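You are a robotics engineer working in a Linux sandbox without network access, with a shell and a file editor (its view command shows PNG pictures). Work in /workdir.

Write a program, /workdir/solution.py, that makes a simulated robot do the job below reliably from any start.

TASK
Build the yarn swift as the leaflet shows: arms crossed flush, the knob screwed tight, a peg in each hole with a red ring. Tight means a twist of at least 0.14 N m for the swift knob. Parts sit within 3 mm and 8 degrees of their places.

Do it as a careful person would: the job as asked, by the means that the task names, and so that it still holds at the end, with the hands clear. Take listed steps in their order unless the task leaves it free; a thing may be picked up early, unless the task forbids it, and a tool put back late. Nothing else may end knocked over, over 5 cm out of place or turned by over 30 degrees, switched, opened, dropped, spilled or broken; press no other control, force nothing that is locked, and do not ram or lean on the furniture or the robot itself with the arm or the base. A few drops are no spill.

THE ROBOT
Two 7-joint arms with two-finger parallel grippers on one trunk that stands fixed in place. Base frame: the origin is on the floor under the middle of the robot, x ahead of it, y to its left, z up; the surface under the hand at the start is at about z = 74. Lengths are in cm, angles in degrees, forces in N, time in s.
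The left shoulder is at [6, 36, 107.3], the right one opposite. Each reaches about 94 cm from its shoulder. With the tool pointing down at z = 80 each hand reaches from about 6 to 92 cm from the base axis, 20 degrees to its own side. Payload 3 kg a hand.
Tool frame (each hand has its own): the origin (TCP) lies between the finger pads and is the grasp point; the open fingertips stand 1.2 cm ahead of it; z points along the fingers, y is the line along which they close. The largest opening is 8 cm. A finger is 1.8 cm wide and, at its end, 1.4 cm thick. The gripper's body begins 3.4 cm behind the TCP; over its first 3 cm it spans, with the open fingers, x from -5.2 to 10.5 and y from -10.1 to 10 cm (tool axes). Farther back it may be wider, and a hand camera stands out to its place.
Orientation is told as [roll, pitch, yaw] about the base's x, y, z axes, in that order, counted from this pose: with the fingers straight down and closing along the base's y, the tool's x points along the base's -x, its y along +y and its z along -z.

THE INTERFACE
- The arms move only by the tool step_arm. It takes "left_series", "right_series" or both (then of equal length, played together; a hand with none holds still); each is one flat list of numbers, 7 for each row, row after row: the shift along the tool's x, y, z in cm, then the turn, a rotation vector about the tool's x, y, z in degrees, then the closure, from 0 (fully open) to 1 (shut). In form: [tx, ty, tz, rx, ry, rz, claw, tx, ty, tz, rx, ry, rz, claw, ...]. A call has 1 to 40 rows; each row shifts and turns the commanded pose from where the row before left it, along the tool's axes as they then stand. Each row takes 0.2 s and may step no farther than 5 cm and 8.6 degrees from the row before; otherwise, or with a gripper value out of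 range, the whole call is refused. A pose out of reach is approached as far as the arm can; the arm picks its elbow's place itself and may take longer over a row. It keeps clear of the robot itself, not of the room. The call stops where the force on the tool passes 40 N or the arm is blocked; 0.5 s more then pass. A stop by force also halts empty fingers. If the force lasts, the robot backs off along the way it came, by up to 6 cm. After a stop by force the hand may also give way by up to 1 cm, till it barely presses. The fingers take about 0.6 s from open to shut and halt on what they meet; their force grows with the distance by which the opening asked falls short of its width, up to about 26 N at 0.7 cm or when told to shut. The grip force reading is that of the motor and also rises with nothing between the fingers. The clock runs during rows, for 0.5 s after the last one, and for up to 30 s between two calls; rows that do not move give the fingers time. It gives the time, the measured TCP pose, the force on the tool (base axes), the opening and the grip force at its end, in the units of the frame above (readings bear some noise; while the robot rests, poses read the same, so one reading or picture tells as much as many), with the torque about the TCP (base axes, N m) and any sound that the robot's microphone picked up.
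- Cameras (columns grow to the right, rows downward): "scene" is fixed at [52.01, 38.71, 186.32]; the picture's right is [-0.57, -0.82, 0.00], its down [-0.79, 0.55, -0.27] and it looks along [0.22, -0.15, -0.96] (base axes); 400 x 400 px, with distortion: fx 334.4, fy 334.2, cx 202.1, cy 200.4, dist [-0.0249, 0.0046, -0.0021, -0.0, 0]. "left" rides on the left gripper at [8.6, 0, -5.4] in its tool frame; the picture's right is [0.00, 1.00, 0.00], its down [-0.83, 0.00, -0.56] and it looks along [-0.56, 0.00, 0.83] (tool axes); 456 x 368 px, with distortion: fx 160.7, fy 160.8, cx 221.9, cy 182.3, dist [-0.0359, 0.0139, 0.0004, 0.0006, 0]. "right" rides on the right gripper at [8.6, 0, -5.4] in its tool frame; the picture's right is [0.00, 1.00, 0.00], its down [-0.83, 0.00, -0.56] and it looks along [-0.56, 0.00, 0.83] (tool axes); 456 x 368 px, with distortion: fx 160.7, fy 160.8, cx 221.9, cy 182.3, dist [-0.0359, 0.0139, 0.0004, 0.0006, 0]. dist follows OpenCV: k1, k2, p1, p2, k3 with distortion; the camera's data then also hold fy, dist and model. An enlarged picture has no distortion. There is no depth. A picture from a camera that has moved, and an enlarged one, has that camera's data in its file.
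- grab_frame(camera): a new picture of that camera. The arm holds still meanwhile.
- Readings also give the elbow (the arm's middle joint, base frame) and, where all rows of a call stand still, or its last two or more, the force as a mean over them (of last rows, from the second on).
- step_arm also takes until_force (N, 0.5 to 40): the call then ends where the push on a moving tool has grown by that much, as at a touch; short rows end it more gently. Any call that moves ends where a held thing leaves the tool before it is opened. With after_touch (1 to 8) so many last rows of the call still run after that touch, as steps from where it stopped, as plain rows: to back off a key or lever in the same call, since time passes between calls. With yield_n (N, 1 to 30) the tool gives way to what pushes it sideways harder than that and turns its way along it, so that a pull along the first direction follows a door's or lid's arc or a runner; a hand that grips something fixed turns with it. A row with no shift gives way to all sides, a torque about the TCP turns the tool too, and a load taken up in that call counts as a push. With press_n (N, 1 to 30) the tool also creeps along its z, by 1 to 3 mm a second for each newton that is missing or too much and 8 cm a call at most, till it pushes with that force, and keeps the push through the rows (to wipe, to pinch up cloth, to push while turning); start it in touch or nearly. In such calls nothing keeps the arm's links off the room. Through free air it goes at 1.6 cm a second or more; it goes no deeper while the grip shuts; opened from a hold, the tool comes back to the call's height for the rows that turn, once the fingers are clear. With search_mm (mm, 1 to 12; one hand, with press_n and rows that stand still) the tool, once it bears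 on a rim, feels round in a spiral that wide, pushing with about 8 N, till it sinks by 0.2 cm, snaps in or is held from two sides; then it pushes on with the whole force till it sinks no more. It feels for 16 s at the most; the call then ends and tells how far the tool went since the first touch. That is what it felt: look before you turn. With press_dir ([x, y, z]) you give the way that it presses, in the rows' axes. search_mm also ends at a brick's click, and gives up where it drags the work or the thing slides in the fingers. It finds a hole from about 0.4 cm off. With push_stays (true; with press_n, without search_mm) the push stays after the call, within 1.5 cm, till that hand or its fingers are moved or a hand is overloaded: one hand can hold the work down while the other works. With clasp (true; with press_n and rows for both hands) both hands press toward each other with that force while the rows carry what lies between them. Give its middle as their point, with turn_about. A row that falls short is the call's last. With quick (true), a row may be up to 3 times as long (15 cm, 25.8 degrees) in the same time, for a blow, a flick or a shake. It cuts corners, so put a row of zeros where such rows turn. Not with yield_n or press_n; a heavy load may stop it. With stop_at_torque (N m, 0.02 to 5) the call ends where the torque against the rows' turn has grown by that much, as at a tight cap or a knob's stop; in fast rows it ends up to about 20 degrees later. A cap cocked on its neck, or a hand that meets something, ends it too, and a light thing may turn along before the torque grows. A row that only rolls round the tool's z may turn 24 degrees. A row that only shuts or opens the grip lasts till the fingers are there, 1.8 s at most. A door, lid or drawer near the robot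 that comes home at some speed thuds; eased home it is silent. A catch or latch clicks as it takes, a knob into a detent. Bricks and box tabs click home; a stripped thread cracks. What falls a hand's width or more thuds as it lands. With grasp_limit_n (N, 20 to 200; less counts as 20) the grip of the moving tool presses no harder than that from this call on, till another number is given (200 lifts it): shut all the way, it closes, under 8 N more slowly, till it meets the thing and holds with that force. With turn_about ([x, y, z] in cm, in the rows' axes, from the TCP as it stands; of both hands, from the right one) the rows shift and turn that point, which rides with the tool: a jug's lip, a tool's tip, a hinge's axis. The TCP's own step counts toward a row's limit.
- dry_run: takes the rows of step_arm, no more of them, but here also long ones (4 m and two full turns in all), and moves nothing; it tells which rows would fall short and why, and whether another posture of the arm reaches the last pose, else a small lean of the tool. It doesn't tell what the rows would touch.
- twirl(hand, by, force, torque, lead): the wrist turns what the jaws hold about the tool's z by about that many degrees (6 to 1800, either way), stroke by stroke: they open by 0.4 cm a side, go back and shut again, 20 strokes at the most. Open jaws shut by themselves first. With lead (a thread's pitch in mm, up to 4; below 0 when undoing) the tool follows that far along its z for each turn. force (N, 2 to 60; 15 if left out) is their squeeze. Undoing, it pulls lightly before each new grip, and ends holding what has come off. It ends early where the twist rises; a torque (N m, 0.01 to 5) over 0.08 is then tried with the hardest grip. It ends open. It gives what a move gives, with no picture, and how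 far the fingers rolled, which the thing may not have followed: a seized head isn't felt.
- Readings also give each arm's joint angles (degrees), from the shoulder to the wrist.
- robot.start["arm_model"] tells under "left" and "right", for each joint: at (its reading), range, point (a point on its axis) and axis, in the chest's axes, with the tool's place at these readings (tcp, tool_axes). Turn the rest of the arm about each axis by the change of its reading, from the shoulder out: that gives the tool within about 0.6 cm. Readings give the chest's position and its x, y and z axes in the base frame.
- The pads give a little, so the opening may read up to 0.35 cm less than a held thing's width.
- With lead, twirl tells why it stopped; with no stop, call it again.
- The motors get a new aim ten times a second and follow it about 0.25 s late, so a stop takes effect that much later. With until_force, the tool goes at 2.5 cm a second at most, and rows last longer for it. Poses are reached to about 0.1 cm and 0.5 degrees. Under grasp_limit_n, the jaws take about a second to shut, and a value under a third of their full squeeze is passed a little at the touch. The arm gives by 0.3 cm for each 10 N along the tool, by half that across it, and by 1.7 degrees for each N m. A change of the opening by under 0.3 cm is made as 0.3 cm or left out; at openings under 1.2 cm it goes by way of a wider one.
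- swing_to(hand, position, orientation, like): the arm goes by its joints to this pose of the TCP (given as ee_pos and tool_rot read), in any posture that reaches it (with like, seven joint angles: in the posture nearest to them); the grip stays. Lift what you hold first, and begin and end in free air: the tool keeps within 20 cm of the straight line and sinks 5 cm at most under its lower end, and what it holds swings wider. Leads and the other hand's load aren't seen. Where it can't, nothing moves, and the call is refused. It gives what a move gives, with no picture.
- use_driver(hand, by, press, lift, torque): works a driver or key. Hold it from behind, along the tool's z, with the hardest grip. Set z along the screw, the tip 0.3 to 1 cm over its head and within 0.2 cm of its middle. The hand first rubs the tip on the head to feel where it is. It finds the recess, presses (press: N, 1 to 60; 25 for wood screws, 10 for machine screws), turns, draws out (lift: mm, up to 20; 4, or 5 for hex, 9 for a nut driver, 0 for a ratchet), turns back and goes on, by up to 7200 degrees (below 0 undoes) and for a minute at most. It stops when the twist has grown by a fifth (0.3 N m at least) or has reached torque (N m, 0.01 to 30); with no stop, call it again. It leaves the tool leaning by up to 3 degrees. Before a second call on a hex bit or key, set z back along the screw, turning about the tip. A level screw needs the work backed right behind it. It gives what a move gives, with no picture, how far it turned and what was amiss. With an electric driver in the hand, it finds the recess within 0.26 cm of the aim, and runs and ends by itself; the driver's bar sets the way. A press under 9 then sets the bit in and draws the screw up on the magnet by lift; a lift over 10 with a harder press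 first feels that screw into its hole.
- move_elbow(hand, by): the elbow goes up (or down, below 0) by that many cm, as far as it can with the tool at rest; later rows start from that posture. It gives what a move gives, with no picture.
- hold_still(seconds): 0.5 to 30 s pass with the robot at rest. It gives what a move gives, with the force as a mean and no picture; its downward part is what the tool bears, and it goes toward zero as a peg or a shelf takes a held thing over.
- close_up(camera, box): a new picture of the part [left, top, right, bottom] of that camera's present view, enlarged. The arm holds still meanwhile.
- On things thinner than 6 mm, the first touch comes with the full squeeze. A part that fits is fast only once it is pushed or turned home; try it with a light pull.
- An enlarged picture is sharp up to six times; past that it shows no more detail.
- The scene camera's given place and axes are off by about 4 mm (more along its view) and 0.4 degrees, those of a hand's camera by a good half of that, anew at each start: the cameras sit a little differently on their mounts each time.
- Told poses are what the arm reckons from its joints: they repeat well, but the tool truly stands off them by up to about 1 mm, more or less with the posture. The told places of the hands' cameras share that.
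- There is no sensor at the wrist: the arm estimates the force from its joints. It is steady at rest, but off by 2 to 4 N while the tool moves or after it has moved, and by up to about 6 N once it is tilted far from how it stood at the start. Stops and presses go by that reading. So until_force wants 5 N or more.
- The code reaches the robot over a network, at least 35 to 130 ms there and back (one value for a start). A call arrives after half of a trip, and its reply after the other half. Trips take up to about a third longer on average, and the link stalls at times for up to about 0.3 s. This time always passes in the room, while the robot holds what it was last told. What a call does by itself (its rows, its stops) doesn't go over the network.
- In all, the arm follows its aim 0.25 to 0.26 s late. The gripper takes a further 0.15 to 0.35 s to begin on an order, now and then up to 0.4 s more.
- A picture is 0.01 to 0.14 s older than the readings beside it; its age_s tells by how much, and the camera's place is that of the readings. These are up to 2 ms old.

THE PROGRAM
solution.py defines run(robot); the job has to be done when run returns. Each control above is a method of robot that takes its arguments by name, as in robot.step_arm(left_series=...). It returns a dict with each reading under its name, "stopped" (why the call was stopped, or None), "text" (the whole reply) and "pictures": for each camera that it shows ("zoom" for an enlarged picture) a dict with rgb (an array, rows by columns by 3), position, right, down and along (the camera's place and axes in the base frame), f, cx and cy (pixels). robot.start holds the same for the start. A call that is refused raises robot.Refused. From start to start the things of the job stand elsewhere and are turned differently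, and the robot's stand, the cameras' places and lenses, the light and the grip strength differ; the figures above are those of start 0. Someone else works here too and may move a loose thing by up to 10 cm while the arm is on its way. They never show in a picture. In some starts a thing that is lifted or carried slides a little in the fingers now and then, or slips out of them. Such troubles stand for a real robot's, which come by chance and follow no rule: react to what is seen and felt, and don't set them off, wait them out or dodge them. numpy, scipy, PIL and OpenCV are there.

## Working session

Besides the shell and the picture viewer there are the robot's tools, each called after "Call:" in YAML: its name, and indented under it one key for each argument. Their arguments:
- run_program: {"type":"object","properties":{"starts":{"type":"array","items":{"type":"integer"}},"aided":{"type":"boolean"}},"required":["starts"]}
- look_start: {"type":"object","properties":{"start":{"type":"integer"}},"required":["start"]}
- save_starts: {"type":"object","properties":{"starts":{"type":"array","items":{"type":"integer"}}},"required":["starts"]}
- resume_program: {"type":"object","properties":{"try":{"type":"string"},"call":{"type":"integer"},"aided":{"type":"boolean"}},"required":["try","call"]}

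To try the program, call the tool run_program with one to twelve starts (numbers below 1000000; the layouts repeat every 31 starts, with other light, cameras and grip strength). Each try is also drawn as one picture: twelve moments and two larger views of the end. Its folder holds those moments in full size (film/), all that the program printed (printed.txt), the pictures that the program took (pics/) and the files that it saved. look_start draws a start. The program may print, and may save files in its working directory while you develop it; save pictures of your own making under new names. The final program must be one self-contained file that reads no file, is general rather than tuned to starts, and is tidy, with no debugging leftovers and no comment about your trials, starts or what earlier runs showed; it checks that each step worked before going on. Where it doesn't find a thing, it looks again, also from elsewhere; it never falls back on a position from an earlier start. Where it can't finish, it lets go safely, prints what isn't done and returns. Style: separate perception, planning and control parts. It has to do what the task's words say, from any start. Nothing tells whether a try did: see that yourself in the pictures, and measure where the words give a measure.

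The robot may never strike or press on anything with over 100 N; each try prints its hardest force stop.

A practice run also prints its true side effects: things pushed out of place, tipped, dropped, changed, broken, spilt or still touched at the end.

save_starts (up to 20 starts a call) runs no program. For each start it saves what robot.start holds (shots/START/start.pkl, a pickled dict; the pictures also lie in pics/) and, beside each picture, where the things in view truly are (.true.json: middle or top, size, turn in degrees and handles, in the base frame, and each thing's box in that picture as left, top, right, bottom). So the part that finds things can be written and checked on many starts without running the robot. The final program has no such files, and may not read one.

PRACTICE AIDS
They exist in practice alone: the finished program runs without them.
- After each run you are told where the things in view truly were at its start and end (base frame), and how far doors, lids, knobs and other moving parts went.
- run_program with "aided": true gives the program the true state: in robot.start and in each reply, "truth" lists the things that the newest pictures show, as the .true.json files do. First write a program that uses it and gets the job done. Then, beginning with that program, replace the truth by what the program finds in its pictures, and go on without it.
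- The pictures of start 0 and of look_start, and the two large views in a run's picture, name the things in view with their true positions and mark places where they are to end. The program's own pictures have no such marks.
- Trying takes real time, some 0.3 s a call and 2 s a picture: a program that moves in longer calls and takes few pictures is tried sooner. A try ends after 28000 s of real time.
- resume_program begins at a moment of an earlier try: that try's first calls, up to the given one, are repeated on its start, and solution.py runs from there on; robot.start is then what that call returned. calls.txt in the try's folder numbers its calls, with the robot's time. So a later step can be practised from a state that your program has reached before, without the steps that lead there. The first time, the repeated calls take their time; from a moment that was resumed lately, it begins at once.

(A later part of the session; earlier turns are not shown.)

```bash
cd /workdir && ls && wc -l src/* && cat build.sh && cat debug.py
```

```text
__pycache__
build.sh
bundle.py
cal3.pkl
debug.py
dev.py
e1.py
e10.py
e11.py
e12.py
e2.py
e3.py
e4.py
e5.py
e6.py
e7.py
e8.py
e9.py
good_v1.py
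m.py
mont.py
pics
runs
shots
solution.py
src
src_v1
start0
stats.py
t1.py
t10.py
t11.py
t12.py
t2.py
t3.py
t4.py
t5.py
t6.py
t7.py
t8.py
t9.py
t_dump.py
t_edge.py
t_mont.py
t_mount.py
t_reach.py
worlds.pkl
xlib.py
   107 src/00_base.py
   258 src/11_fit.py
   124 src/12_parts.py
   220 src/13_survey.py
   237 src/14_observer.py
   681 src/20_plan.py
   144 src/30_control.py
   577 src/40_job.py
  2348 total
#!/bin/bash
# usage: build.sh [final] | build.sh [STATEFILE|-] [HOOKFILE]
cd /workdir; cat src/[0-9]*.py > solution.py
if [ "$1" != final ]; then
  cat debug.py >> solution.py
  [ -f "$1" ] && echo "_STATE = \"$(base64 -w0 $1)\"" >> solution.py
  [ -f "$2" ] && cat $2 >> solution.py
fi
python3 -m py_compile solution.py && wc -l solution.py


# ---------------- development hooks (not part of the final program) ----------------
import pickle as _pk, time as _tm, traceback as _tb, builtins as _bi, zlib as _zl, base64 as _b64
np.set_printoptions(precision=2, suppress=True, linewidth=200)
_S = dict(n=0, calls=0, last=None, robot=None, job=None); _KEEP = False; _STATE = None; _HOOK = None
def _t(): return "[%4d %6.1f]" % (_S["calls"], _S["last"]["time_s"] if _S["last"] else 0)
def _log(*a):
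    with open("log.txt", "a") as f: _bi.print(_t(), *a, file=f)
def print(*a):
    _log("##", *a); _bi.print(_S["calls"], *a)
def _ps(p): return "None" if p is None else "%s y%.1f l%.1f" % (p[:3, 3], yaw_of(p), lean_of(p))
class _Robot:
    def __init__(s, r): s._r = r; s.start = r.start; s.Refused = r.Refused
    def __getattr__(s, k):
        f = getattr(s._r, k)
        def g(**a):
            r = f(**a); _S["calls"] += 1
            if "time_s" in r: _S["last"] = r
            if r.get("truth"): _S["truth"] = r["truth"]
            if r.get("stopped"):
                h = "left" if "left_series" in a else "right"
                _log("   STOP", r["stopped"][:70], r[h + "_ee_pos"], r[h + "_contact_force"])
            for l in r.get("text", "").split("\n"):
                if "heard" in l: _log("   SOUND", l)
            return r
        return g
def _truth(*keys):
    return " ".join("%s%s y%s t%s" % (t["name"][:9], t["centre"], t.get("yaw"), t.get("tilt")) for t in _S.get("truth", []) if any(k in t["name"] for k in keys))
def _draw(m, txt):
    ims = []
    for e in m.edges[:3]:
        im = cv2.resize(e.view.rgb[:, :, ::-1].astype(np.uint8), (684, 552), interpolation=cv2.INTER_CUBIC); k = 684 / e.view.size[0]
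        hit = ((np.abs(e.offsets) < 1.5) & (e.weights > 0.4)).any(-1)
        for q, h in zip(e.pixels, hit):
            cv2.circle(im, (int(round((q[0] + .5) * k - .5)), int(round((q[1] + .5) * k - .5))), 1, (0, 255, 0) if h else (255, 0, 255), -1)
        ims.append(im)
    im = np.hstack(ims) if ims else np.zeros((50, 300, 3), np.uint8); cv2.putText(im, txt, (3, 16), 0, .55, (0, 255, 255), 1); return im
def _dump(v): return dict(rgb=v.rgb.astype(np.uint8), focal=v.focal, centre=v.centre, lens=v.lens, camera=v.camera, tool=v.tool, screens=v.screens)
_match = Observer.match
def _match2(self, hand, wide, name, pose, spread, focus=None):
    m = _match(self, hand, wide, name, pose, spread, focus); _S["n"] += 1; d = inverse(pose) @ m.pose
    txt = "f%03d %s %s%s sup %.2f n%d" % (_S["n"], hand.name[0], "held " * (hand.load == name), name, m.support, m.count)
    _log("  ", txt, _ps(m.pose), "d", d[:3, 3], Rotation.from_matrix(d[:3, :3]).as_rotvec(degrees=True))
    cv2.imwrite("f%03d.jpg" % _S["n"], _draw(m, txt), [1, 80])
    if 0.3 < m.support < 0.72 or _KEEP: _pk.dump(dict(views=[_dump(e.view) for e in m.edges], name=name, pose=pose, spread=spread, result=m.pose), open("f%03d.pkl" % _S["n"], "wb"))
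    return m
Observer.match = _match2
_id = Observer.identify
def _id2(self, hand, name, hint, views):
    _S["n"] += 1; _pk.dump(dict(views=[_dump(v) for v in views], world=self.world.__dict__, name=name, hint=hint, truth=_S.get("truth")), open("i%03d.pkl" % _S["n"], "wb"))
    r = _id(self, hand, name, hint, views); p = self.world.poses.get(name, hint)
    m = fit_outline(self.screened(hand, name, views), part_of(name).shape, p, (1e-3, 0, 0, 0, 0, 0))
    _log("   i%03d identify" % _S["n"], name, r, "hint", _ps(hint), "->", _ps(p), "mid", middle_of(name, p), "sup %.2f" % m.support, _truth(name.split()[0] if name not in ARMS else name.split()[0]))
    cv2.imwrite("i%03d.jpg" % _S["n"], _draw(m, "i%03d %s %s %.2f" % (_S["n"], name, r, m.support)), [1, 80]); return r
Observer.identify = _id2
_ss = Observer.start_survey
def _ss2(self, views):
    _S["n"] += 1; _log("survey s%03d" % _S["n"])
    cv2.imwrite("s%03d.jpg" % _S["n"], np.hstack([v.rgb[:, :, ::-1] for v in views]).astype(np.uint8))
    _pk.dump(dict(views=[_dump(v) for v in views], world=self.world.__dict__, truth=_S.get("truth")), open("s%03d.pkl" % _S["n"], "wb"))
    return _ss(self, views)
Observer.start_survey = _ss2
_fm = fit_mount
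def fit_mount(tools, sightings, mount, height):
    r = _fm(tools, sightings, mount, height); d = inverse(mount) @ r[0]
    _pk.dump((tools, sightings, mount), open("cal%d.pkl" % _S["calls"], "wb"))
    _log("   mount", d[:3, 3], Rotation.from_matrix(d[:3, :3]).as_rotvec(degrees=True), "point", r[1], "miss %.2f" % r[2], len(tools)); return r
def _save(job):
    st = dict(world=job.world.__dict__, tight=job.tight, in_doubt=job.in_doubt, calls=_S["calls"], n=_S["n"],
              hands={n: {k: v for k, v in h.__dict__.items() if k not in ("robot", "reading")} for n, h in job.hands.items()})
    open("state%d.z" % _S["calls"], "wb").write(_zl.compress(_pk.dumps(st)))
def _wrap(cls, name, show=None):
    if not hasattr(cls, name): return
    f = getattr(cls, name)
    def g(s, *a, **k):
        if cls is Job:
            if name in ("advance", "plant", "thread_on", "rack_peg", "set_aside"): _save(s)
            _log(name, *[x.name + ":" + str(x.load) if isinstance(x, Hand) else x for x in a if isinstance(x, (Hand, str, Slide, float))])
        t0 = _tm.time(); r = f(s, *a, **k)
        if show: _log("   ->", name, show(s, r, *a))
        if cls is Planner and _tm.time() - t0 > 3: _log("   slow", name, "%.0f s" % (_tm.time() - t0))
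        return r
    setattr(cls, name, g)
for _n in ("advance", "handle", "set_down", "set_aside", "put_back", "thread_on", "start_thread", "screw_down", "plant", "rack_peg", "inspect", "look_around", "calibrate", "rake_out", "push", "slide", "examine"): _wrap(Job, _n)
for _n in ("spin_for", "slide_for", "exits", "site"): _wrap(Planner, _n)
_wrap(Job, "lower_onto", lambda s, r, *a: str(r))
_wrap(Job, "reach_for", lambda s, r, *a: "%s open %.1f cost %.1f tool %s %s" % (r[0].name, r[1].opening, r[1].cost, r[0].read("ee_pos"), r[0].read("tool_rot")))
_wrap(Observer, "take_stock", lambda s, r, *a: "missing %s " % s.world.missing() + " ".join("%s %s" % (n, p[:3, 3].round(1)) for n, p in s.world.poses.items()))
_wrap(Observer, "depth_in_hole", lambda s, r, *a: "%.2f" % r)
_wrap(Observer, "knob_gap", lambda s, r, *a: "%.2f" % r)
_wrap(Observer, "read_rings", lambda s, r, *a: str(s.world.redness[a[1]]))
_wrap(Hand, "wiggle", lambda s, r, *a: str(s.read("ee_pos")))
_wrap(Hand, "close", lambda s, r: "width %.2f" % s.width)
_ti = Job.tighten
def _ti2(hand, idle, twists):
    n = len(twists); r = _ti(hand, idle, twists); _log("   twists", r, "idle %.2f" % idle, np.array(twists[n:]) - idle); return r
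Job.tighten = staticmethod(_ti2)
def _job(robot):
    robot = _Robot(robot)
    if _STATE:
        pics = {h: robot._r.grab_frame(camera=h)["pictures"][h] for h in HANDS}
        robot.start = dict(robot._r.hold_still(seconds=0.5), pictures=pics)
    job = Job(robot)
    if _STATE:
        st = _pk.loads(_zl.decompress(_b64.b64decode(_STATE)))
        job.world.__dict__.update(st["world"]); job.tight, job.in_doubt = st["tight"], st["in_doubt"]; _S["calls"], _S["n"] = st["calls"] + 3, st["n"]
        for n, h in job.hands.items(): h.__dict__.update(st["hands"][n])
    _S["job"] = job
    return job
def run(robot):
    try:
        job = _job(robot)
        if not (_HOOK and _HOOK(job)): job.run()
    except Exception:
        _log(_tb.format_exc()); _bi.print(_tb.format_exc()[-900:])
    _log("end")
```

```bash
cd /workdir && cat src/00_base.py src/11_fit.py
```

```text
"""Builds the yarn swift: ring, lower arm, upper arm, knob, then four pegs.

The file has four parts: geometry, perception, planning and control, with the
job itself at the end.  Lengths are in cm, angles in degrees, forces in N.
"""
import copy
import functools
import itertools
from collections import namedtuple

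import cv2
import numpy as np
from scipy.optimize import least_squares
from scipy.spatial.transform import Rotation


class Setback(Exception):
    """Something didn't go as planned; the job looks again and goes on from there."""


class Slip(Setback):
    """A part has left the fingers."""

    def __init__(self, name, pose):
        super().__init__(f"the {name} slipped out of the fingers")
        self.name, self.pose = name, pose


# =============================================================================
# Geometry
# =============================================================================

HANDS = ("left", "right")
TOOL_DOWN = np.diag([-1.0, 1.0, -1.0])
UP = np.array([0.0, 0.0, 1.0])


def frame(position=(0, 0, 0), rotation=np.eye(3)):
    """A rigid placement as a 4 x 4 matrix."""
    result = np.eye(4)
    result[:3, :3] = rotation
    result[:3, 3] = position
    return result


def turn(x=0.0, y=0.0, z=0.0):
    """The rotation by these angles about the x, then the y, then the z axis."""
    return Rotation.from_euler("xyz", [x, y, z], degrees=True).as_matrix()


def nudge(change):
    """The placement for a shift and a rotation vector, six numbers in all."""
    return frame(change[:3], Rotation.from_rotvec(np.radians(change[3:])).as_matrix())


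def inverse(pose):
    return frame(-pose[:3, :3].T @ pose[:3, 3], pose[:3, :3].T)


def carry(pose, points):
    """Points given in the frame of `pose`, in the frame that holds `pose`."""
    return np.asarray(points, float) @ pose[:3, :3].T + pose[:3, 3]


def shifted(pose, shift):
    return frame(pose[:3, 3] + shift, pose[:3, :3])


def level(position=(0, 0, 0), yaw=0.0):
    return frame(position, turn(z=yaw))


def orbit(centre, angle):
    """The motion that turns things about the vertical through `centre`."""
    return level(centre, angle) @ frame(-np.asarray(centre))


def tool_pose(position, yaw, tilt=0.0):
    """A hand that points down; with a tilt above 0 its fingers lean along the yaw."""
    return frame(position, turn(0.0, -tilt, yaw) @ TOOL_DOWN)


def heading(yaw):
    return np.array([np.cos(np.radians(yaw)), np.sin(np.radians(yaw)), 0.0])


def azimuth(vector):
    return np.degrees(np.arctan2(vector[1], vector[0]))


def yaw_of(pose):
    """The turn about the vertical, for parts and for hands that point down."""
    return azimuth(pose[:3, 1]) - 90.0


def lean_of(pose):
    """The angle between a part's z axis and the vertical."""
    return np.degrees(np.arccos(np.clip(pose[2, 2], -1.0, 1.0)))


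def wrapped(angle, period=360.0):
    return (angle + period / 2) % period - period / 2


def gap(a, b):
    """The level distance between two points."""
    return float(np.hypot(a[0] - b[0], a[1] - b[1]))


# =============================================================================
# Perception: pictures, outlines of the parts, and fitting one to the other
# =============================================================================

OPPONENT = np.array([[0.40, 0.45, 0.15], [1.0, -1.0, 0.0], [0.4, 0.4, -0.8]], np.float32)


def pierced(eye, points, boxes):
    """Which sight lines from `eye` to the points pass through one of the boxes."""
    rays = points - eye
    rays = np.where(np.abs(rays) < 1e-9, 1e-9, rays)[..., None, :]
    a, b = (boxes[:, 0] - eye) / rays, (boxes[:, 1] - eye) / rays
    enter, leave = np.minimum(a, b).max(-1), np.maximum(a, b).min(-1)
    return ((enter < leave) & (enter < 1.0) & (leave > 0.0)).any(-1)


class View:
    """A picture with its camera and with the boxes that are known to hide things in it."""

    def __init__(self, picture, camera, tool=None, screens=()):
        self.rgb = np.asarray(picture["rgb"], np.float32)
        self.colour = cv2.GaussianBlur(self.rgb @ OPPONENT.T, (0, 0), 0.7)
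        self.size = np.array(self.rgb.shape[1::-1])
        self.focal = np.array([picture["f"], picture.get("fy", picture["f"])])
        self.centre = np.array([picture["cx"], picture["cy"]])
        self.lens = np.array(picture.get("dist", np.zeros(5)), float)
        self.camera, self.tool, self.screens = camera, tool, list(screens)

    @property
    def eye(self):
        return self.camera[:3, 3]

    def behind(self, screens):
        """The same view, with further things that hide part of it."""
        view = copy.copy(self)
        view.screens = self.screens + list(screens)
        return view

    def project(self, points, camera=None):
        local = carry(inverse(self.camera if camera is None else camera), points)
        depth = np.maximum(local[..., 2], 1e-3)
        x, y = np.clip(local[..., 0] / depth, -3, 3), np.clip(local[..., 1] / depth, -3, 3)
        k1, k2, p1, p2, k3 = self.lens
        r2 = x * x + y * y
        gain = 1 + r2 * (k1 + r2 * (k2 + r2 * k3))
        bent = np.stack([x * gain + 2 * p1 * x * y + p2 * (r2 + 2 * x * x),
                         y * gain + 2 * p2 * x * y + p1 * (r2 + 2 * y * y)], -1)
        return bent * self.focal + self.centre

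    def unscreened(self, points):
        clear = np.ones(points.shape[:-1], bool)
        for pose, boxes in self.screens:
            back = inverse(pose)
            clear &= ~pierced(carry(back, self.eye), carry(back, points), boxes)
        return clear

    def sees(self, points):
        pixels = self.project(points)
        return ((pixels > 3) & (pixels < self.size - 4)).all(-1) & self.unscreened(points)

    @staticmethod
    def sample(image, pixels):
        """Bilinear samples of an image at an array of pixels."""
        flat = pixels.reshape(-1, 2).astype(np.float32)
        rows = -(-len(flat) // 1000)
        grid = np.resize(flat, (rows, 1000, 2))
        values = cv2.remap(image, grid, None, cv2.INTER_LINEAR, borderMode=cv2.BORDER_REPLICATE)
        return values.reshape((rows * 1000,) + image.shape[2:])[:len(flat)].reshape(
            pixels.shape[:-1] + image.shape[2:])


def circle(radius, centre, spacing):
    """Points and tangents round a level circle."""
    count = int(np.clip(2 * np.pi * radius / spacing, 24, 96))
    angles = np.arange(count) * 2 * np.pi / count
    outward = np.stack([np.cos(angles), np.sin(angles), 0 * angles], -1)
    return np.asarray(centre) + radius * outward, np.cross(UP, outward)


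def line(start, end, spacing):
    """Points and tangents along a straight edge."""
    start, end = np.asarray(start, float), np.asarray(end, float)
    length = np.linalg.norm(end - start)
    count = max(int(round(length / spacing)), 1)
    shares = (np.arange(count)[:, None] + 0.5) / count
    return start + shares * (end - start), np.tile((end - start) / length, (count, 1))


def joined(pieces):
    return np.vstack([p[0] for p in pieces]), np.vstack([p[1] for p in pieces])


class Turned:
    """A round part, given by its profile (radius, height) from the bottom to the top.

    `creases` are the corners of the profile that show as lines on the part, and
    `marks` are further circles on faces that look up.
    """

    def __init__(self, profile, creases=(), marks=(), spacing=0.15):
        self.profile = np.array(profile, float)
        self.creases, self.marks, self.spacing = creases, marks, spacing

    def radius_at(self, heights):
        radii, levels = self.profile.T
        return np.interp(heights, levels + 1e-6 * np.arange(len(levels)), radii, left=0, right=0)

    def outline(self, eye):
        steps = np.diff(self.profile, axis=0)
        normals = np.stack([steps[:, 1], -steps[:, 0]], -1) / np.hypot(*steps.T)[:, None]
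        pieces = [circle(r, (0, 0, z), self.spacing) for r, z in self.marks if eye[2] > z]
        for (r, z), (dr, dz), (nr, nz) in zip(self.profile, steps, normals):
            cosine = (r - nz * (eye[2] - z) / nr) / np.hypot(*eye[:2]) if nr > 1e-6 else 2.0
            if abs(cosine) < 1:
                for side in (-1, 1):
                    out = heading(azimuth(eye) + side * np.degrees(np.arccos(cosine)))
                    pieces.append(line(r * out + z * UP, (r + dr) * out + (z + dz) * UP, self.spacing))
        for index in range(1, len(self.profile) - 1):
            r, z = self.profile[index]
            points, tangents = circle(r, (0, 0, z), self.spacing)
            outward = np.cross(tangents, UP)
            below, above = (((nr * outward + nz * UP) * (eye - points)).sum(-1) > 0
                            for nr, nz in normals[index - 1:index + 1])
            shown = (below != above) | (below & above & (index in self.creases))
            pieces.append((points[shown], tangents[shown]))
        points, tangents = joined(pieces)
        rays = (eye - points) / np.linalg.norm(eye - points, axis=-1, keepdims=True)
        walk = points[:, None] + np.geomspace(0.06, 9.0, 28)[:, None] * rays[:, None]
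        covered = (np.hypot(walk[..., 0], walk[..., 1]) < self.radius_at(walk[..., 2]) - 0.02).any(-1)
        return points[~covered], tangents[~covered]


class Blocks:
    """A part made of boxes, with its edges and the circles on the faces that look up."""

    def __init__(self, boxes, edges, marks):
        self.boxes = np.array(boxes, float)
        self.points, self.tangents = joined([line(a, b, 0.3) for a, b in edges]
                                            + [circle(r, at, 0.25) for r, at in marks])

    def outline(self, eye):
        shown = ~pierced(eye, self.points, self.boxes + np.array([[0.01], [-0.01]]))
        return self.points[shown], self.tangents[shown]


Edges = namedtuple("Edges", "view points pixels normals offsets weights")
Match = namedtuple("Match", "pose support count edges")


def trace_edges(view, shape, pose, reach):
    """The strongest steps of colour across a shape's outline, up to `reach` cm beside it."""
    points, tangents = shape.outline(carry(inverse(pose), view.eye))
    seen = view.sees(carry(pose, points))
    points, tangents = points[seen], tangents[seen]
    if len(points) < 6:
        return None
    placed = carry(pose, points)
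    pixels = view.project(placed)
    along = view.project(carry(pose, points + 0.01 * tangents)) - pixels
    along /= np.maximum(np.linalg.norm(along, axis=-1, keepdims=True), 1e-9)
    normals = along[:, ::-1] * [-1, 1]
    scale = view.focal[0] / np.median(np.linalg.norm(placed - view.eye, axis=-1))
    span = int(np.clip(reach * scale, 5, 70)) + 2
    across = pixels[:, None] + np.arange(-span, span + 1)[:, None] * normals[:, None]
    strip = np.mean([view.sample(view.colour, across + k * along[:, None]) for k in (-1.5, 0, 1.5)], 0)
    slope = np.linalg.norm(strip[:, 2:] - strip[:, :-2], axis=-1)
    before, here, after = slope[:, :-2], slope[:, 1:-1], slope[:, 2:]
    grain = np.clip(np.percentile(slope, 25), 0.8, 3.0)
    peaks = np.where((here >= before) & (here > after), here, 0.0)
    best = np.argsort(-peaks, axis=1)[:, :6]
    fine = 0.5 * (before - after) / np.minimum(before - 2 * here + after, -1e-6)
    height = np.take_along_axis(peaks, best, 1)
    offsets = best - (span - 2) + np.clip(np.take_along_axis(fine, best, 1), -0.5, 0.5)
    clear = height ** 4 / (height ** 4 + (3.5 * grain) ** 4)
    weights = clear * (0.5 + 0.5 * height / np.maximum(height[:, :1], 1e-6))
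    return Edges(view, points, pixels, normals, offsets, weights)


def edge_slopes(edges, pose, spread, pivot):
    """How far each point moves across the outline for each change in `spread`."""
    columns = []
    for change in np.diag(spread)[spread > 0]:
        moved = edges.view.project(carry(pose @ pivot @ nudge(0.01 * change) @ inverse(pivot), edges.points))
        columns.append(100 * ((moved - edges.pixels) * edges.normals).sum(-1))
    return np.stack(columns, -1)


def best_change(slopes, offsets, weights, start, guesses):
    """The change, in units of the spread, that lays most of the outline on edges."""
    freedom = slopes.shape[1]

    def agreement(changes, width):
        misses = offsets - (changes @ slopes.T)[..., None]
        return weights * np.exp(-0.5 * (misses / width) ** 2)

    def improved(changes, widths):
        for width in widths:
            votes = agreement(changes, width)
            trust = votes.max(-1) / width ** 2
            aims = offsets[np.arange(len(offsets)), votes.argmax(-1)]
            normal = (slopes.T * trust[:, None]) @ slopes + 4 * np.eye(freedom)
            changes = np.linalg.solve(normal, ((trust * aims) @ slopes - 4 * start)[..., None])[..., 0]
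        return changes

    changes = np.zeros((1, freedom))
    if guesses:
        tries = np.vstack([changes, np.random.default_rng(0).uniform(-1, 1, (guesses, freedom))])
        width = max(np.sqrt((slopes ** 2).sum(-1).mean()) / 6, 2.0)
        tries = tries[np.argsort(-agreement(tries, width).max(-1).sum(-1))[:24]]
        changes = np.vstack([changes, improved(tries, np.geomspace(width, 2.0, 5))])
    changes = improved(changes, np.geomspace(2.0, 0.8, 5))
    merit = agreement(changes, 1.0).max(-1).sum(-1) - 2 * ((changes + start) ** 2).sum(-1)
    return changes[np.argmax(merit)]


def fit_outline(views, shape, pose, spread, pivot=np.eye(4)):
    """Moves a shape from `pose` till its outline lies on the edges in the views.

    `spread` tells how far it may be off along and about the axes of `pivot`, a frame
    on the shape.  The support of the match is the share of the outline that found an edge.
    """
    spread = np.array(spread, float)
    free = spread > 0
    gone = np.zeros(free.sum())
    for share, guesses in ((1.0, 500), (0.4, 200), (0.1, 0), (0.1, 0), (0.0, 0)):
        reach = share * (1.3 * spread[:3].max() + 0.1 * spread[3:].max())
        found = [e for e in (trace_edges(v, shape, pose, reach) for v in views) if e]
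        if not found:
            return Match(pose, 0.0, 0, [])
        offsets, weights = np.vstack([e.offsets for e in found]), np.vstack([e.weights for e in found])
        if share:
            scale = share if guesses else 1.0
            slopes = np.vstack([edge_slopes(e, pose, spread * scale, pivot) for e in found])
            step = best_change(slopes, offsets, weights, gone * scale, guesses) * scale
            change = np.zeros(6)
            change[free] = step * spread[free]
            pose, gone = pose @ pivot @ nudge(change) @ inverse(pivot), gone + step
    hits = ((np.abs(offsets) < 1.5) & (weights > 0.4)).any(-1)
    return Match(pose, float(hits.mean()) * (len(hits) > 40), len(hits), found)


def fit_mount(tools, sightings, mount, height):
    """The camera's place on the hand, from where it saw one point of known height at several poses of the tool.

    Returns that place, the point, and the largest miss.
    """
    def placed(values):
        return np.array([carry(tool @ mount @ nudge(values), seen) for tool, seen in zip(tools, sightings)])

    def misses(values):
        points = placed(values[:6])
        return np.r_[(points - (*values[6:], height)).ravel() / 0.07, values[:6] / (0.25, 0.25, 0.45, 0.25, 0.25, 0.25)]

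    values = least_squares(misses, np.r_[np.zeros(6), placed(np.zeros(6)).mean(0)[:2]], loss="soft_l1").x
    point = np.r_[values[6:], height]
    return mount @ nudge(values[:6]), point, np.linalg.norm(placed(values[:6]) - point, axis=-1).max()
```

```bash
cd /workdir && cat src/12_parts.py src/13_survey.py
```

```text
# =============================================================================
# Perception: the parts of the kit, each with its origin in the middle of its underside
# =============================================================================

TABLE = 74.0
BASE_RADIUS, BASE_TOP, HUB_TOP, SPINDLE_TOP = 7.95, 2.0, 4.0, 8.4
ARM_LENGTH, ARM_WIDTH, ARM_HEIGHT = 35.0, 3.4, 2.0
HOLE_RADII = (8.5, 12.0, 15.5)
PEG_LENGTH, TENON = 10.8, 1.5
RACK_HEIGHT, RACK_HOLES = 2.0, (-7.5, -2.5, 2.5, 7.5)
ARMS = ("lower arm", "upper arm")
PEGS = ("peg 1", "peg 2", "peg 3", "peg 4")
SEAT = {"ring": 4.0, "lower arm": 5.0, "upper arm": 5.0, "knob": 7.2}

Part = namedtuple("Part", "shape boxes balls")


def box(half_x, half_y, bottom, top):
    return [(-half_x, -half_y, bottom), (half_x, half_y, top)]


def balls(xs, ys, zs, radius):
    return np.array([(x, y, z, radius) for x in xs for y in ys for z in zs])


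def ball_ring(ring_radius, z, radius):
    points, _ = circle(ring_radius, (0, 0, z), radius)
    return np.c_[points, np.full(len(points), radius)]


def block(half_x, half_y, top):
    corners = itertools.product((-half_x, half_x), (-half_y, half_y), (0, top))
    edges = [(a, b) for a, b in itertools.combinations(corners, 2) if np.count_nonzero(np.subtract(a, b)) == 1]
    return Blocks([box(half_x, half_y, 0, top)], edges, [])


def swift_arm(notch_up):
    end, side, notch, top = ARM_LENGTH / 2, ARM_WIDTH / 2, 1.75, ARM_HEIGHT
    cut, whole = (top, 0.0) if notch_up else (0.0, top)
    boxes = [[(-end, -side, 0), (-notch, side, top)], [(notch, -side, 0), (end, side, top)],
             box(notch + 0.1, side, *sorted((whole, top / 2)))]
    flank = [(-end, whole), (end, whole), (end, cut), (notch, cut), (notch, top / 2),
             (-notch, top / 2), (-notch, cut), (-end, cut)]
    edges = []
    for (x, z), (x2, z2) in zip(flank, flank[1:] + flank[:1]):
        edges += [((x, y, z), (x2, y, z2)) for y in (-side, side)] + [((x, -side, z), (x, side, z))]
    marks = [(0.445, (0, 0, top / 2 if notch_up else top))]
    for x, radius in itertools.product(HOLE_RADII, (1.04, 0.642, 0.525)):
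        marks += [(radius, (way * x, 0, top + 0.02)) for way in (-1, 1)]
    return Part(Blocks(boxes, edges, marks), np.array(boxes),
                balls(np.linspace(-16.6, 16.6, 29), (-0.75, 0.75), (1.0,), 1.15))


PARTS = {
    "foot": Part(
        Turned([(0, 0), (7.78, 0), (7.95, 0.28), (7.95, 1.61), (7.36, 2.0), (3.4, 2.0), (2.2, 3.0),
                (2.2, HUB_TOP), (0.392, HUB_TOP), (0.392, 7.27), (0.4, 7.28), (0.4, 8.26),
                (0.298, 8.42), (0, 8.42)], creases=(7, 8, 9, 12), spacing=0.2),
        np.array([box(7.4, 3.1, 0, 2), box(3.1, 7.4, 0, 2), box(5.7, 5.7, 0, 2),
                  box(2.0, 2.0, 2, HUB_TOP), box(0.4, 0.4, HUB_TOP, SPINDLE_TOP)]),
        np.vstack([ball_ring(r, 0.8, 1.1) for r in (7.0, 5.3, 3.6)] + [ball_ring(1.3, 3.0, 1.1),
                  balls((0,), (0,), np.arange(4.4, 8.1, 0.6), 0.45)])),
    "ring": Part(
        Turned([(0, 0), (1.5, 0), (1.5, 1.0), (0, 1.0)], creases=(2,), marks=[(0.427, 1.0)], spacing=0.1),
        np.array([box(1.55, 0.9, 0, 1), box(0.9, 1.55, 0, 1), box(1.3, 1.3, 0, 1)]),
        ball_ring(1.0, 0.5, 0.65)),
    "lower arm": swift_arm(notch_up=True),
    "upper arm": swift_arm(notch_up=False),
    "knob": Part(
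        Turned([(0, 0), (1.094, 0), (1.094, 0.62), (1.682, 1.12), (1.682, 2.07), (1.5, 2.31), (0, 2.6)],
               spacing=0.1),
        np.array([box(1.75, 1.0, 1.0, 2.5), box(1.0, 1.75, 1.0, 2.5), box(1.45, 1.45, 1.0, 2.5),
                  box(1.1, 1.1, 0, 1.0)]),
        np.vstack([ball_ring(0.7, 1.55, 1.1), balls((0,), (0,), (0.7,), 1.2)])),
    "peg": Part(
        Turned([(0, 0), (0.35, 0), (0.498, 0.22), (0.498, TENON), (0.795, TENON), (0.795, 2.2),
                (0.648, 3.0), (0.648, 9.2), (0.89, 10.0), (0.6, PEG_LENGTH), (0, PEG_LENGTH)], spacing=0.12),
        np.array([box(0.55, 0.55, 0, TENON), box(0.85, 0.85, TENON, PEG_LENGTH)]),
        balls((0,), (0,), np.linspace(0.7, 9.95, 13), 0.9)),
    "rack": Part(block(10.0, 2.21, RACK_HEIGHT), np.array([box(10.0, 2.21, 0, RACK_HEIGHT)]),
                 balls(np.linspace(-9, 9, 16), (-1.25, 0.0, 1.25), (1.0,), 1.15)),
}


def kind_of(name):
    return "peg" if name in PEGS else name


def part_of(name):
    return PARTS[kind_of(name)]


def placed_balls(name, pose):
    own = part_of(name).balls
    return np.c_[carry(pose, own[:, :3]), own[:, 3]]


def middle_of(name, pose):
    return carry(pose, part_of(name).balls[:, :3].mean(0))


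def upright_pivot(name, pose):
    """A frame on a part that stands level at its middle, however the part lies."""
    return inverse(pose) @ level(middle_of(name, pose), yaw_of(pose))


def resting(name, position, yaw, lean=0.0):
    """The pose of a part that rests on a level surface at `position`; a round one may lean along the yaw."""
    pose = frame(rotation=turn(0.0, lean, yaw))
    depth = (part_of(name).shape.profile @ (np.sin(np.radians(abs(lean))), -pose[2, 2])).max() if lean else 0.0
    return shifted(pose, position - middle_of(name, pose) * [1, 1, 0] + depth * UP)


def hand_screens(opening):
    """The boxes of the fingers and of the gripper's body that hide things from its camera."""
    half = opening / 2
    boxes = [[(-3.0, -10.5, -9.0), (2.3, 10.5, -3.65)]]
    for near, far, wide, back, front in ((-0.1, 1.55, 1.0, -1.0, 1.3), (0.5, 2.2, 1.15, -2.0, -0.6),
                                         (0.6, 3.0, 1.25, -3.7, -1.8)):
        boxes.append([(-wide, half + near, back), (wide, half + far, front)])
        boxes.append([(-wide, -half - far, back), (wide, -half - near, front)])
    return np.array(boxes)


# =============================================================================
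# Perception: finding things on the table
# =============================================================================

LOOK_ALIKE = {"ring": "knob", "knob": "ring", "lower arm": "upper arm", "upper arm": "lower arm"}
CELL = 0.5
GRID = np.stack(np.meshgrid(np.arange(40, 112, CELL), np.arange(-70, 100, CELL), indexing="ij"), -1)


def ramp(values, low, high):
    return np.clip((values - low) / (high - low), 0.0, 1.0)


def kernel(inside, size):
    """A filter that averages over the cells for which inside(x, y) holds."""
    x, y = np.meshgrid(*[np.arange(-size, size + CELL / 2, CELL)] * 2, indexing="ij")
    return inside(x, y).astype(np.float32)


def ring_kernel(inner, outer):
    return kernel(lambda x, y: (np.hypot(x, y) >= inner) & (np.hypot(x, y) <= outer), np.ceil(outer))


def bar_kernels(length, width, yaw):
    """Filters for a bar that lies at this yaw, and for the margin round it."""
    along = heading(yaw)

    def within(x, y, margin):
        return ((np.abs(x * along[0] + y * along[1]) <= length / 2 + margin)
                & (np.abs(y * along[0] - x * along[1]) <= width / 2 + margin))

    size = np.ceil(length / 2 + 3.5)
    return (kernel(lambda x, y: within(x, y, -0.2), size),
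            kernel(lambda x, y: within(x, y, 2.6) & ~within(x, y, 1.0), size))


class Survey:
    """Maps of the table from a few views, and the search for each kind of part in them.

    The table's top is green; wood and brass are warmer, and the leaflet is white.
    """

    def __init__(self, views):
        self.views = views
        self.tints = [self.tint(view) for view in views]
        self.solid = [ramp(t[..., 0], 0.06, 0.14) for t in self.tints]
        self.warm = [s * ramp(t[..., 0] - t[..., 1], 0.12, 0.25) for s, t in zip(self.solid, self.tints)]
        self.known = [np.zeros(s.shape, bool) for s in self.solid]
        self.floor = np.full(GRID.shape[:2], TABLE)
        green = np.nan_to_num(1 - self.plan(self.solid, 0.0)).max(0) > 0.7
        green &= np.nanmin(np.nan_to_num(np.abs(self.plan([t[..., 1] for t in self.tints], 0.0)), nan=1), 0) < 0.1
        green = cv2.morphologyEx(green.astype(np.uint8), cv2.MORPH_OPEN, np.ones((5, 5), np.uint8))
        contours, _ = cv2.findContours(green, cv2.RETR_EXTERNAL, cv2.CHAIN_APPROX_SIMPLE)
        self.top = np.zeros_like(green)
        if contours:
            cv2.fillConvexPoly(self.top, cv2.convexHull(max(contours, key=cv2.contourArea)), 1)

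    @staticmethod
    def tint(view):
        """Redness, blueness and brightness against the table; NaN where the hand is in the way."""
        logs = np.log(cv2.GaussianBlur(view.rgb, (0, 0), 0.7) + 6)
        tint = np.dstack([logs[..., 0] - logs[..., 1], logs[..., 2] - logs[..., 1], logs[..., 1]])
        columns, rows = np.meshgrid(np.arange(0, view.size[0], 4), np.arange(0, view.size[1], 4))
        rays = np.dstack([(np.dstack([columns, rows]) - view.centre) / view.focal, np.ones(rows.shape)])
        clear = view.unscreened(carry(view.camera, 20 * rays)).astype(np.uint8)
        clear = cv2.resize(cv2.erode(clear, np.ones((3, 3), np.uint8)), tuple(int(s) for s in view.size))
        clear[[0, -1]] = clear[:, [0, -1]] = 0
        greenish = (clear > 0) & (tint[..., 0] < -0.05) & (tint[..., 1] < 0.03) & (tint[..., 2] > 3.6)
        if greenish.any():
            tint -= np.median(tint[greenish], 0)
        tint[clear == 0] = np.nan
        return tint

    def read(self, images, points):
        return np.array([view.sample(image, view.project(points)) for view, image in zip(self.views, images)])

    def plan(self, images, height):
        """Each view's image as it falls on the places at this height over what things can rest on."""
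        return self.read(images, np.dstack([GRID, self.floor + height]))

    @staticmethod
    def silhouette(view, spheres):
        mask = np.zeros(view.rgb.shape[:2], np.uint8)
        depths = carry(inverse(view.camera), spheres[:, :3])[:, 2]
        for pixel, radius, depth in zip(view.project(spheres[:, :3]), spheres[:, 3], depths):
            if depth > 3:
                size = view.focal[0] * (radius + 0.35) / depth + 1
                cv2.circle(mask, (int(round(pixel[0])), int(round(pixel[1]))), int(round(size)), 1, -1)
        return mask > 0

    def explain(self, name, pose):
        """Takes a known thing out of the search; on the dark foot, paler things can still be made out."""
        spheres = placed_balls(name, pose)
        if name == "foot":
            self.floor[np.linalg.norm(GRID - pose[:2, 3], axis=-1) < BASE_RADIUS] = TABLE + BASE_TOP
            for view, tint, solid, warm in zip(self.views, self.tints, self.solid, self.warm):
                mask = self.silhouette(view, spheres) & (solid > 0)
                if mask.any():
                    pale = ramp(tint[mask, 2] - np.percentile(tint[mask, 2], 35), 0.3, 0.55)
                    solid[mask] *= pale
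                    warm[mask] *= pale
            spheres = spheres[spheres[:, 2] > TABLE + HUB_TOP]
        for view, known in zip(self.views, self.known):
            known |= self.silhouette(view, spheres)

    def open_images(self, images):
        """The images with NaN wherever a known thing is seen."""
        copies = [image.astype(np.float32) for image in images]
        for image, known in zip(copies, self.known):
            image[known] = np.nan
        return copies

    def evidence(self, images, height):
        """The weighted sum of the views at a height, and the sum of the weights."""
        maps = self.plan(self.open_images(images), height)
        nearness = [np.minimum(1, 1600 / (((GRID - v.eye[:2]) ** 2).sum(-1) + (v.eye[2] - TABLE) ** 2)) ** 2
                    for v in self.views]
        weights = np.isfinite(maps) * np.array(nearness)
        return (np.nan_to_num(maps) * weights).sum(0).astype(np.float32), weights.sum(0).astype(np.float32)

    def contrast(self, inner, outer, body, margin):
        """How much more of the body than of its margin is filled, at each place."""
        def share(evidence, window, doubt):
            total, weight = (cv2.filter2D(e, -1, window / window.sum()) for e in evidence)
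            return total / (weight + doubt)
        return (share(inner, body, 0.04) - share(outer, margin, 0.01)) * self.top

    @staticmethod
    def peaks(score, least, apart, count):
        """The cells of the best places in a map."""
        score, found = score.copy(), []
        while len(found) < count and score.max() > least:
            cell = np.unravel_index(score.argmax(), score.shape)
            found.append(cell)
            score[np.linalg.norm(GRID - GRID[cell], axis=-1) < apart] = 0
        return found

    def discs(self, radius, height, least, count):
        score = self.contrast(self.evidence(self.warm, height), self.evidence(self.solid, height),
                              ring_kernel(0, 0.85 * radius), ring_kernel(radius + 1.0, radius + 2.2))
        return [level((*GRID[cell], self.floor[cell])) for cell in self.peaks(score, least, 2 * radius, count)]

    def bars(self, length, width, heights, least, count):
        """Poses of long things; the first of the heights is that of one that lies flat."""
        yaws = np.arange(0, 180, 4 if length > 20 else 10)
        windows = [bar_kernels(length, width, yaw) for yaw in yaws]
        maps = [(self.evidence(self.warm, height), self.evidence(self.solid, height)) for height in heights]
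        scores = np.array([[self.contrast(*pair, *window) for window in windows] for pair in maps])
        best, found = scores.max((0, 1)), []
        for _ in range(count):
            for cell in self.peaks(best, least, 1, 1):
                layer, index = np.unravel_index(scores[(..., *cell)].argmax(), scores.shape[:2])
                pose = level((*GRID[cell], self.floor[cell] + heights[layer] - heights[0]), yaws[index])
                found.append(pose)
                local = np.abs((GRID - GRID[cell]) @ pose[:2, :2])
                best[(local[..., 0] < length) & (local[..., 1] < max(width, 2.5))] = 0
        return found

    def likeness(self, name, pose):
        """Above 0 where the colour at a place is that of the part rather than that of its look-alike."""
        points = [(x, 0, ARM_HEIGHT) for x in (-6, -5, -4, 4, 5, 6)] if name in ARMS else circle(0.9, UP, 1.0)[0]
        values = self.read(self.open_images(self.tints), carry(pose, points)).reshape(-1, 3)
        values = values[values[:, 0] > 0.1]
        red, blue, bright = np.median(values, 0) if len(values) else np.zeros(3)
        ruddy = red - bright - 0.15 + (0 if name in ARMS else blue)
        return ruddy if name in ("upper arm", "knob") else -ruddy

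    def hints(self, name, missing):
        """Places where a part may be, the likeliest first."""
        if name == "foot":
            return self.discs(BASE_RADIUS, 1.5, 0.45, 1)
        if name == "rack":
            return self.bars(20.0, 4.4, (1.3,), 0.4, 1)
        if name in PEGS:
            return self.bars(PEG_LENGTH, 1.5, (0.85,), 0.25, 3)
        if name in ARMS:
            spots = self.bars(ARM_LENGTH, ARM_WIDTH, (1.2, 3.5), 0.35, 2)
        else:
            spots = self.discs(1.6, 1.1, 0.25, 3)
        if LOOK_ALIKE[name] not in missing:
            return spots
        rivals = sorted(spots[:2], key=lambda pose: -self.likeness(name, pose))
        return [pose for pose in rivals[:1] if len(rivals) == 2 or self.likeness(name, pose) > 0]

    def refine(self, name, hint):
        """Fits the outline of a part that stands on the table, in the two views that are nearest to it."""
        pose = level((*hint[:2, 3], TABLE), yaw_of(hint))
        views = sorted((v for v in self.views if v.sees(pose[None, :3, 3] + UP)[0]),
                       key=lambda v: gap(v.eye, pose[:3, 3]))
        long = name in ARMS + ("rack",)
        for spread in ((1.2 + 0.8 * long, 1.0, 0, 0, 0, 4 * long), (0.5, 0.4, 0, 0, 0, 1.5 * long)):
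            pose = fit_outline(views[:2], part_of(name).shape, pose, spread).pose
        return pose

    def peg_stands(self, pose):
        """Whether a peg stands at this place."""
        shaft = carry(pose, [(0, 0, z) for z in np.arange(4.0, 10.5, 0.5)])
        wide = [cv2.dilate(np.nan_to_num(w), np.ones((3, 3), np.uint8)) + 0 * w for w in self.warm]
        values = self.read(self.open_images(wide), shaft)
        return np.isfinite(values).any() and np.nanmean(values) > 0.7

    def find_backdrop(self):
        """Balls that cover the leaflet, which stands at the back and leans away."""
        pale = [s - w for s, w in zip(self.solid, self.warm)]
        maps = self.plan(self.solid, 0.0)
        covered = (np.nan_to_num(maps, nan=1).min(0) > 0.5) & (np.nan_to_num(self.plan(pale, 0.0)).max(0) > 0.5)
        covered = cv2.morphologyEx(covered.astype(np.uint8), cv2.MORPH_CLOSE, np.ones((3, 3), np.uint8))
        contours, _ = cv2.findContours(covered & self.top, cv2.RETR_EXTERNAL, cv2.CHAIN_APPROX_SIMPLE)
        covered[:] = 0
        for contour in contours:
            if cv2.contourArea(contour) * CELL ** 2 > 40:
                cv2.fillConvexPoly(covered, cv2.convexHull(contour), 1)
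        spheres = [np.zeros((0, 4))]
        for column in np.flatnonzero(covered.any(0))[::3]:
            x, y = GRID[covered[:, column].argmax(), column]
            rise = np.arange(0, 28, 1.8)
            spheres.append(np.c_[x + 1.2 + rise * 0.35, np.full(len(rise), y), TABLE + rise, np.full(len(rise), 1.4)])
        return np.vstack(spheres)
```

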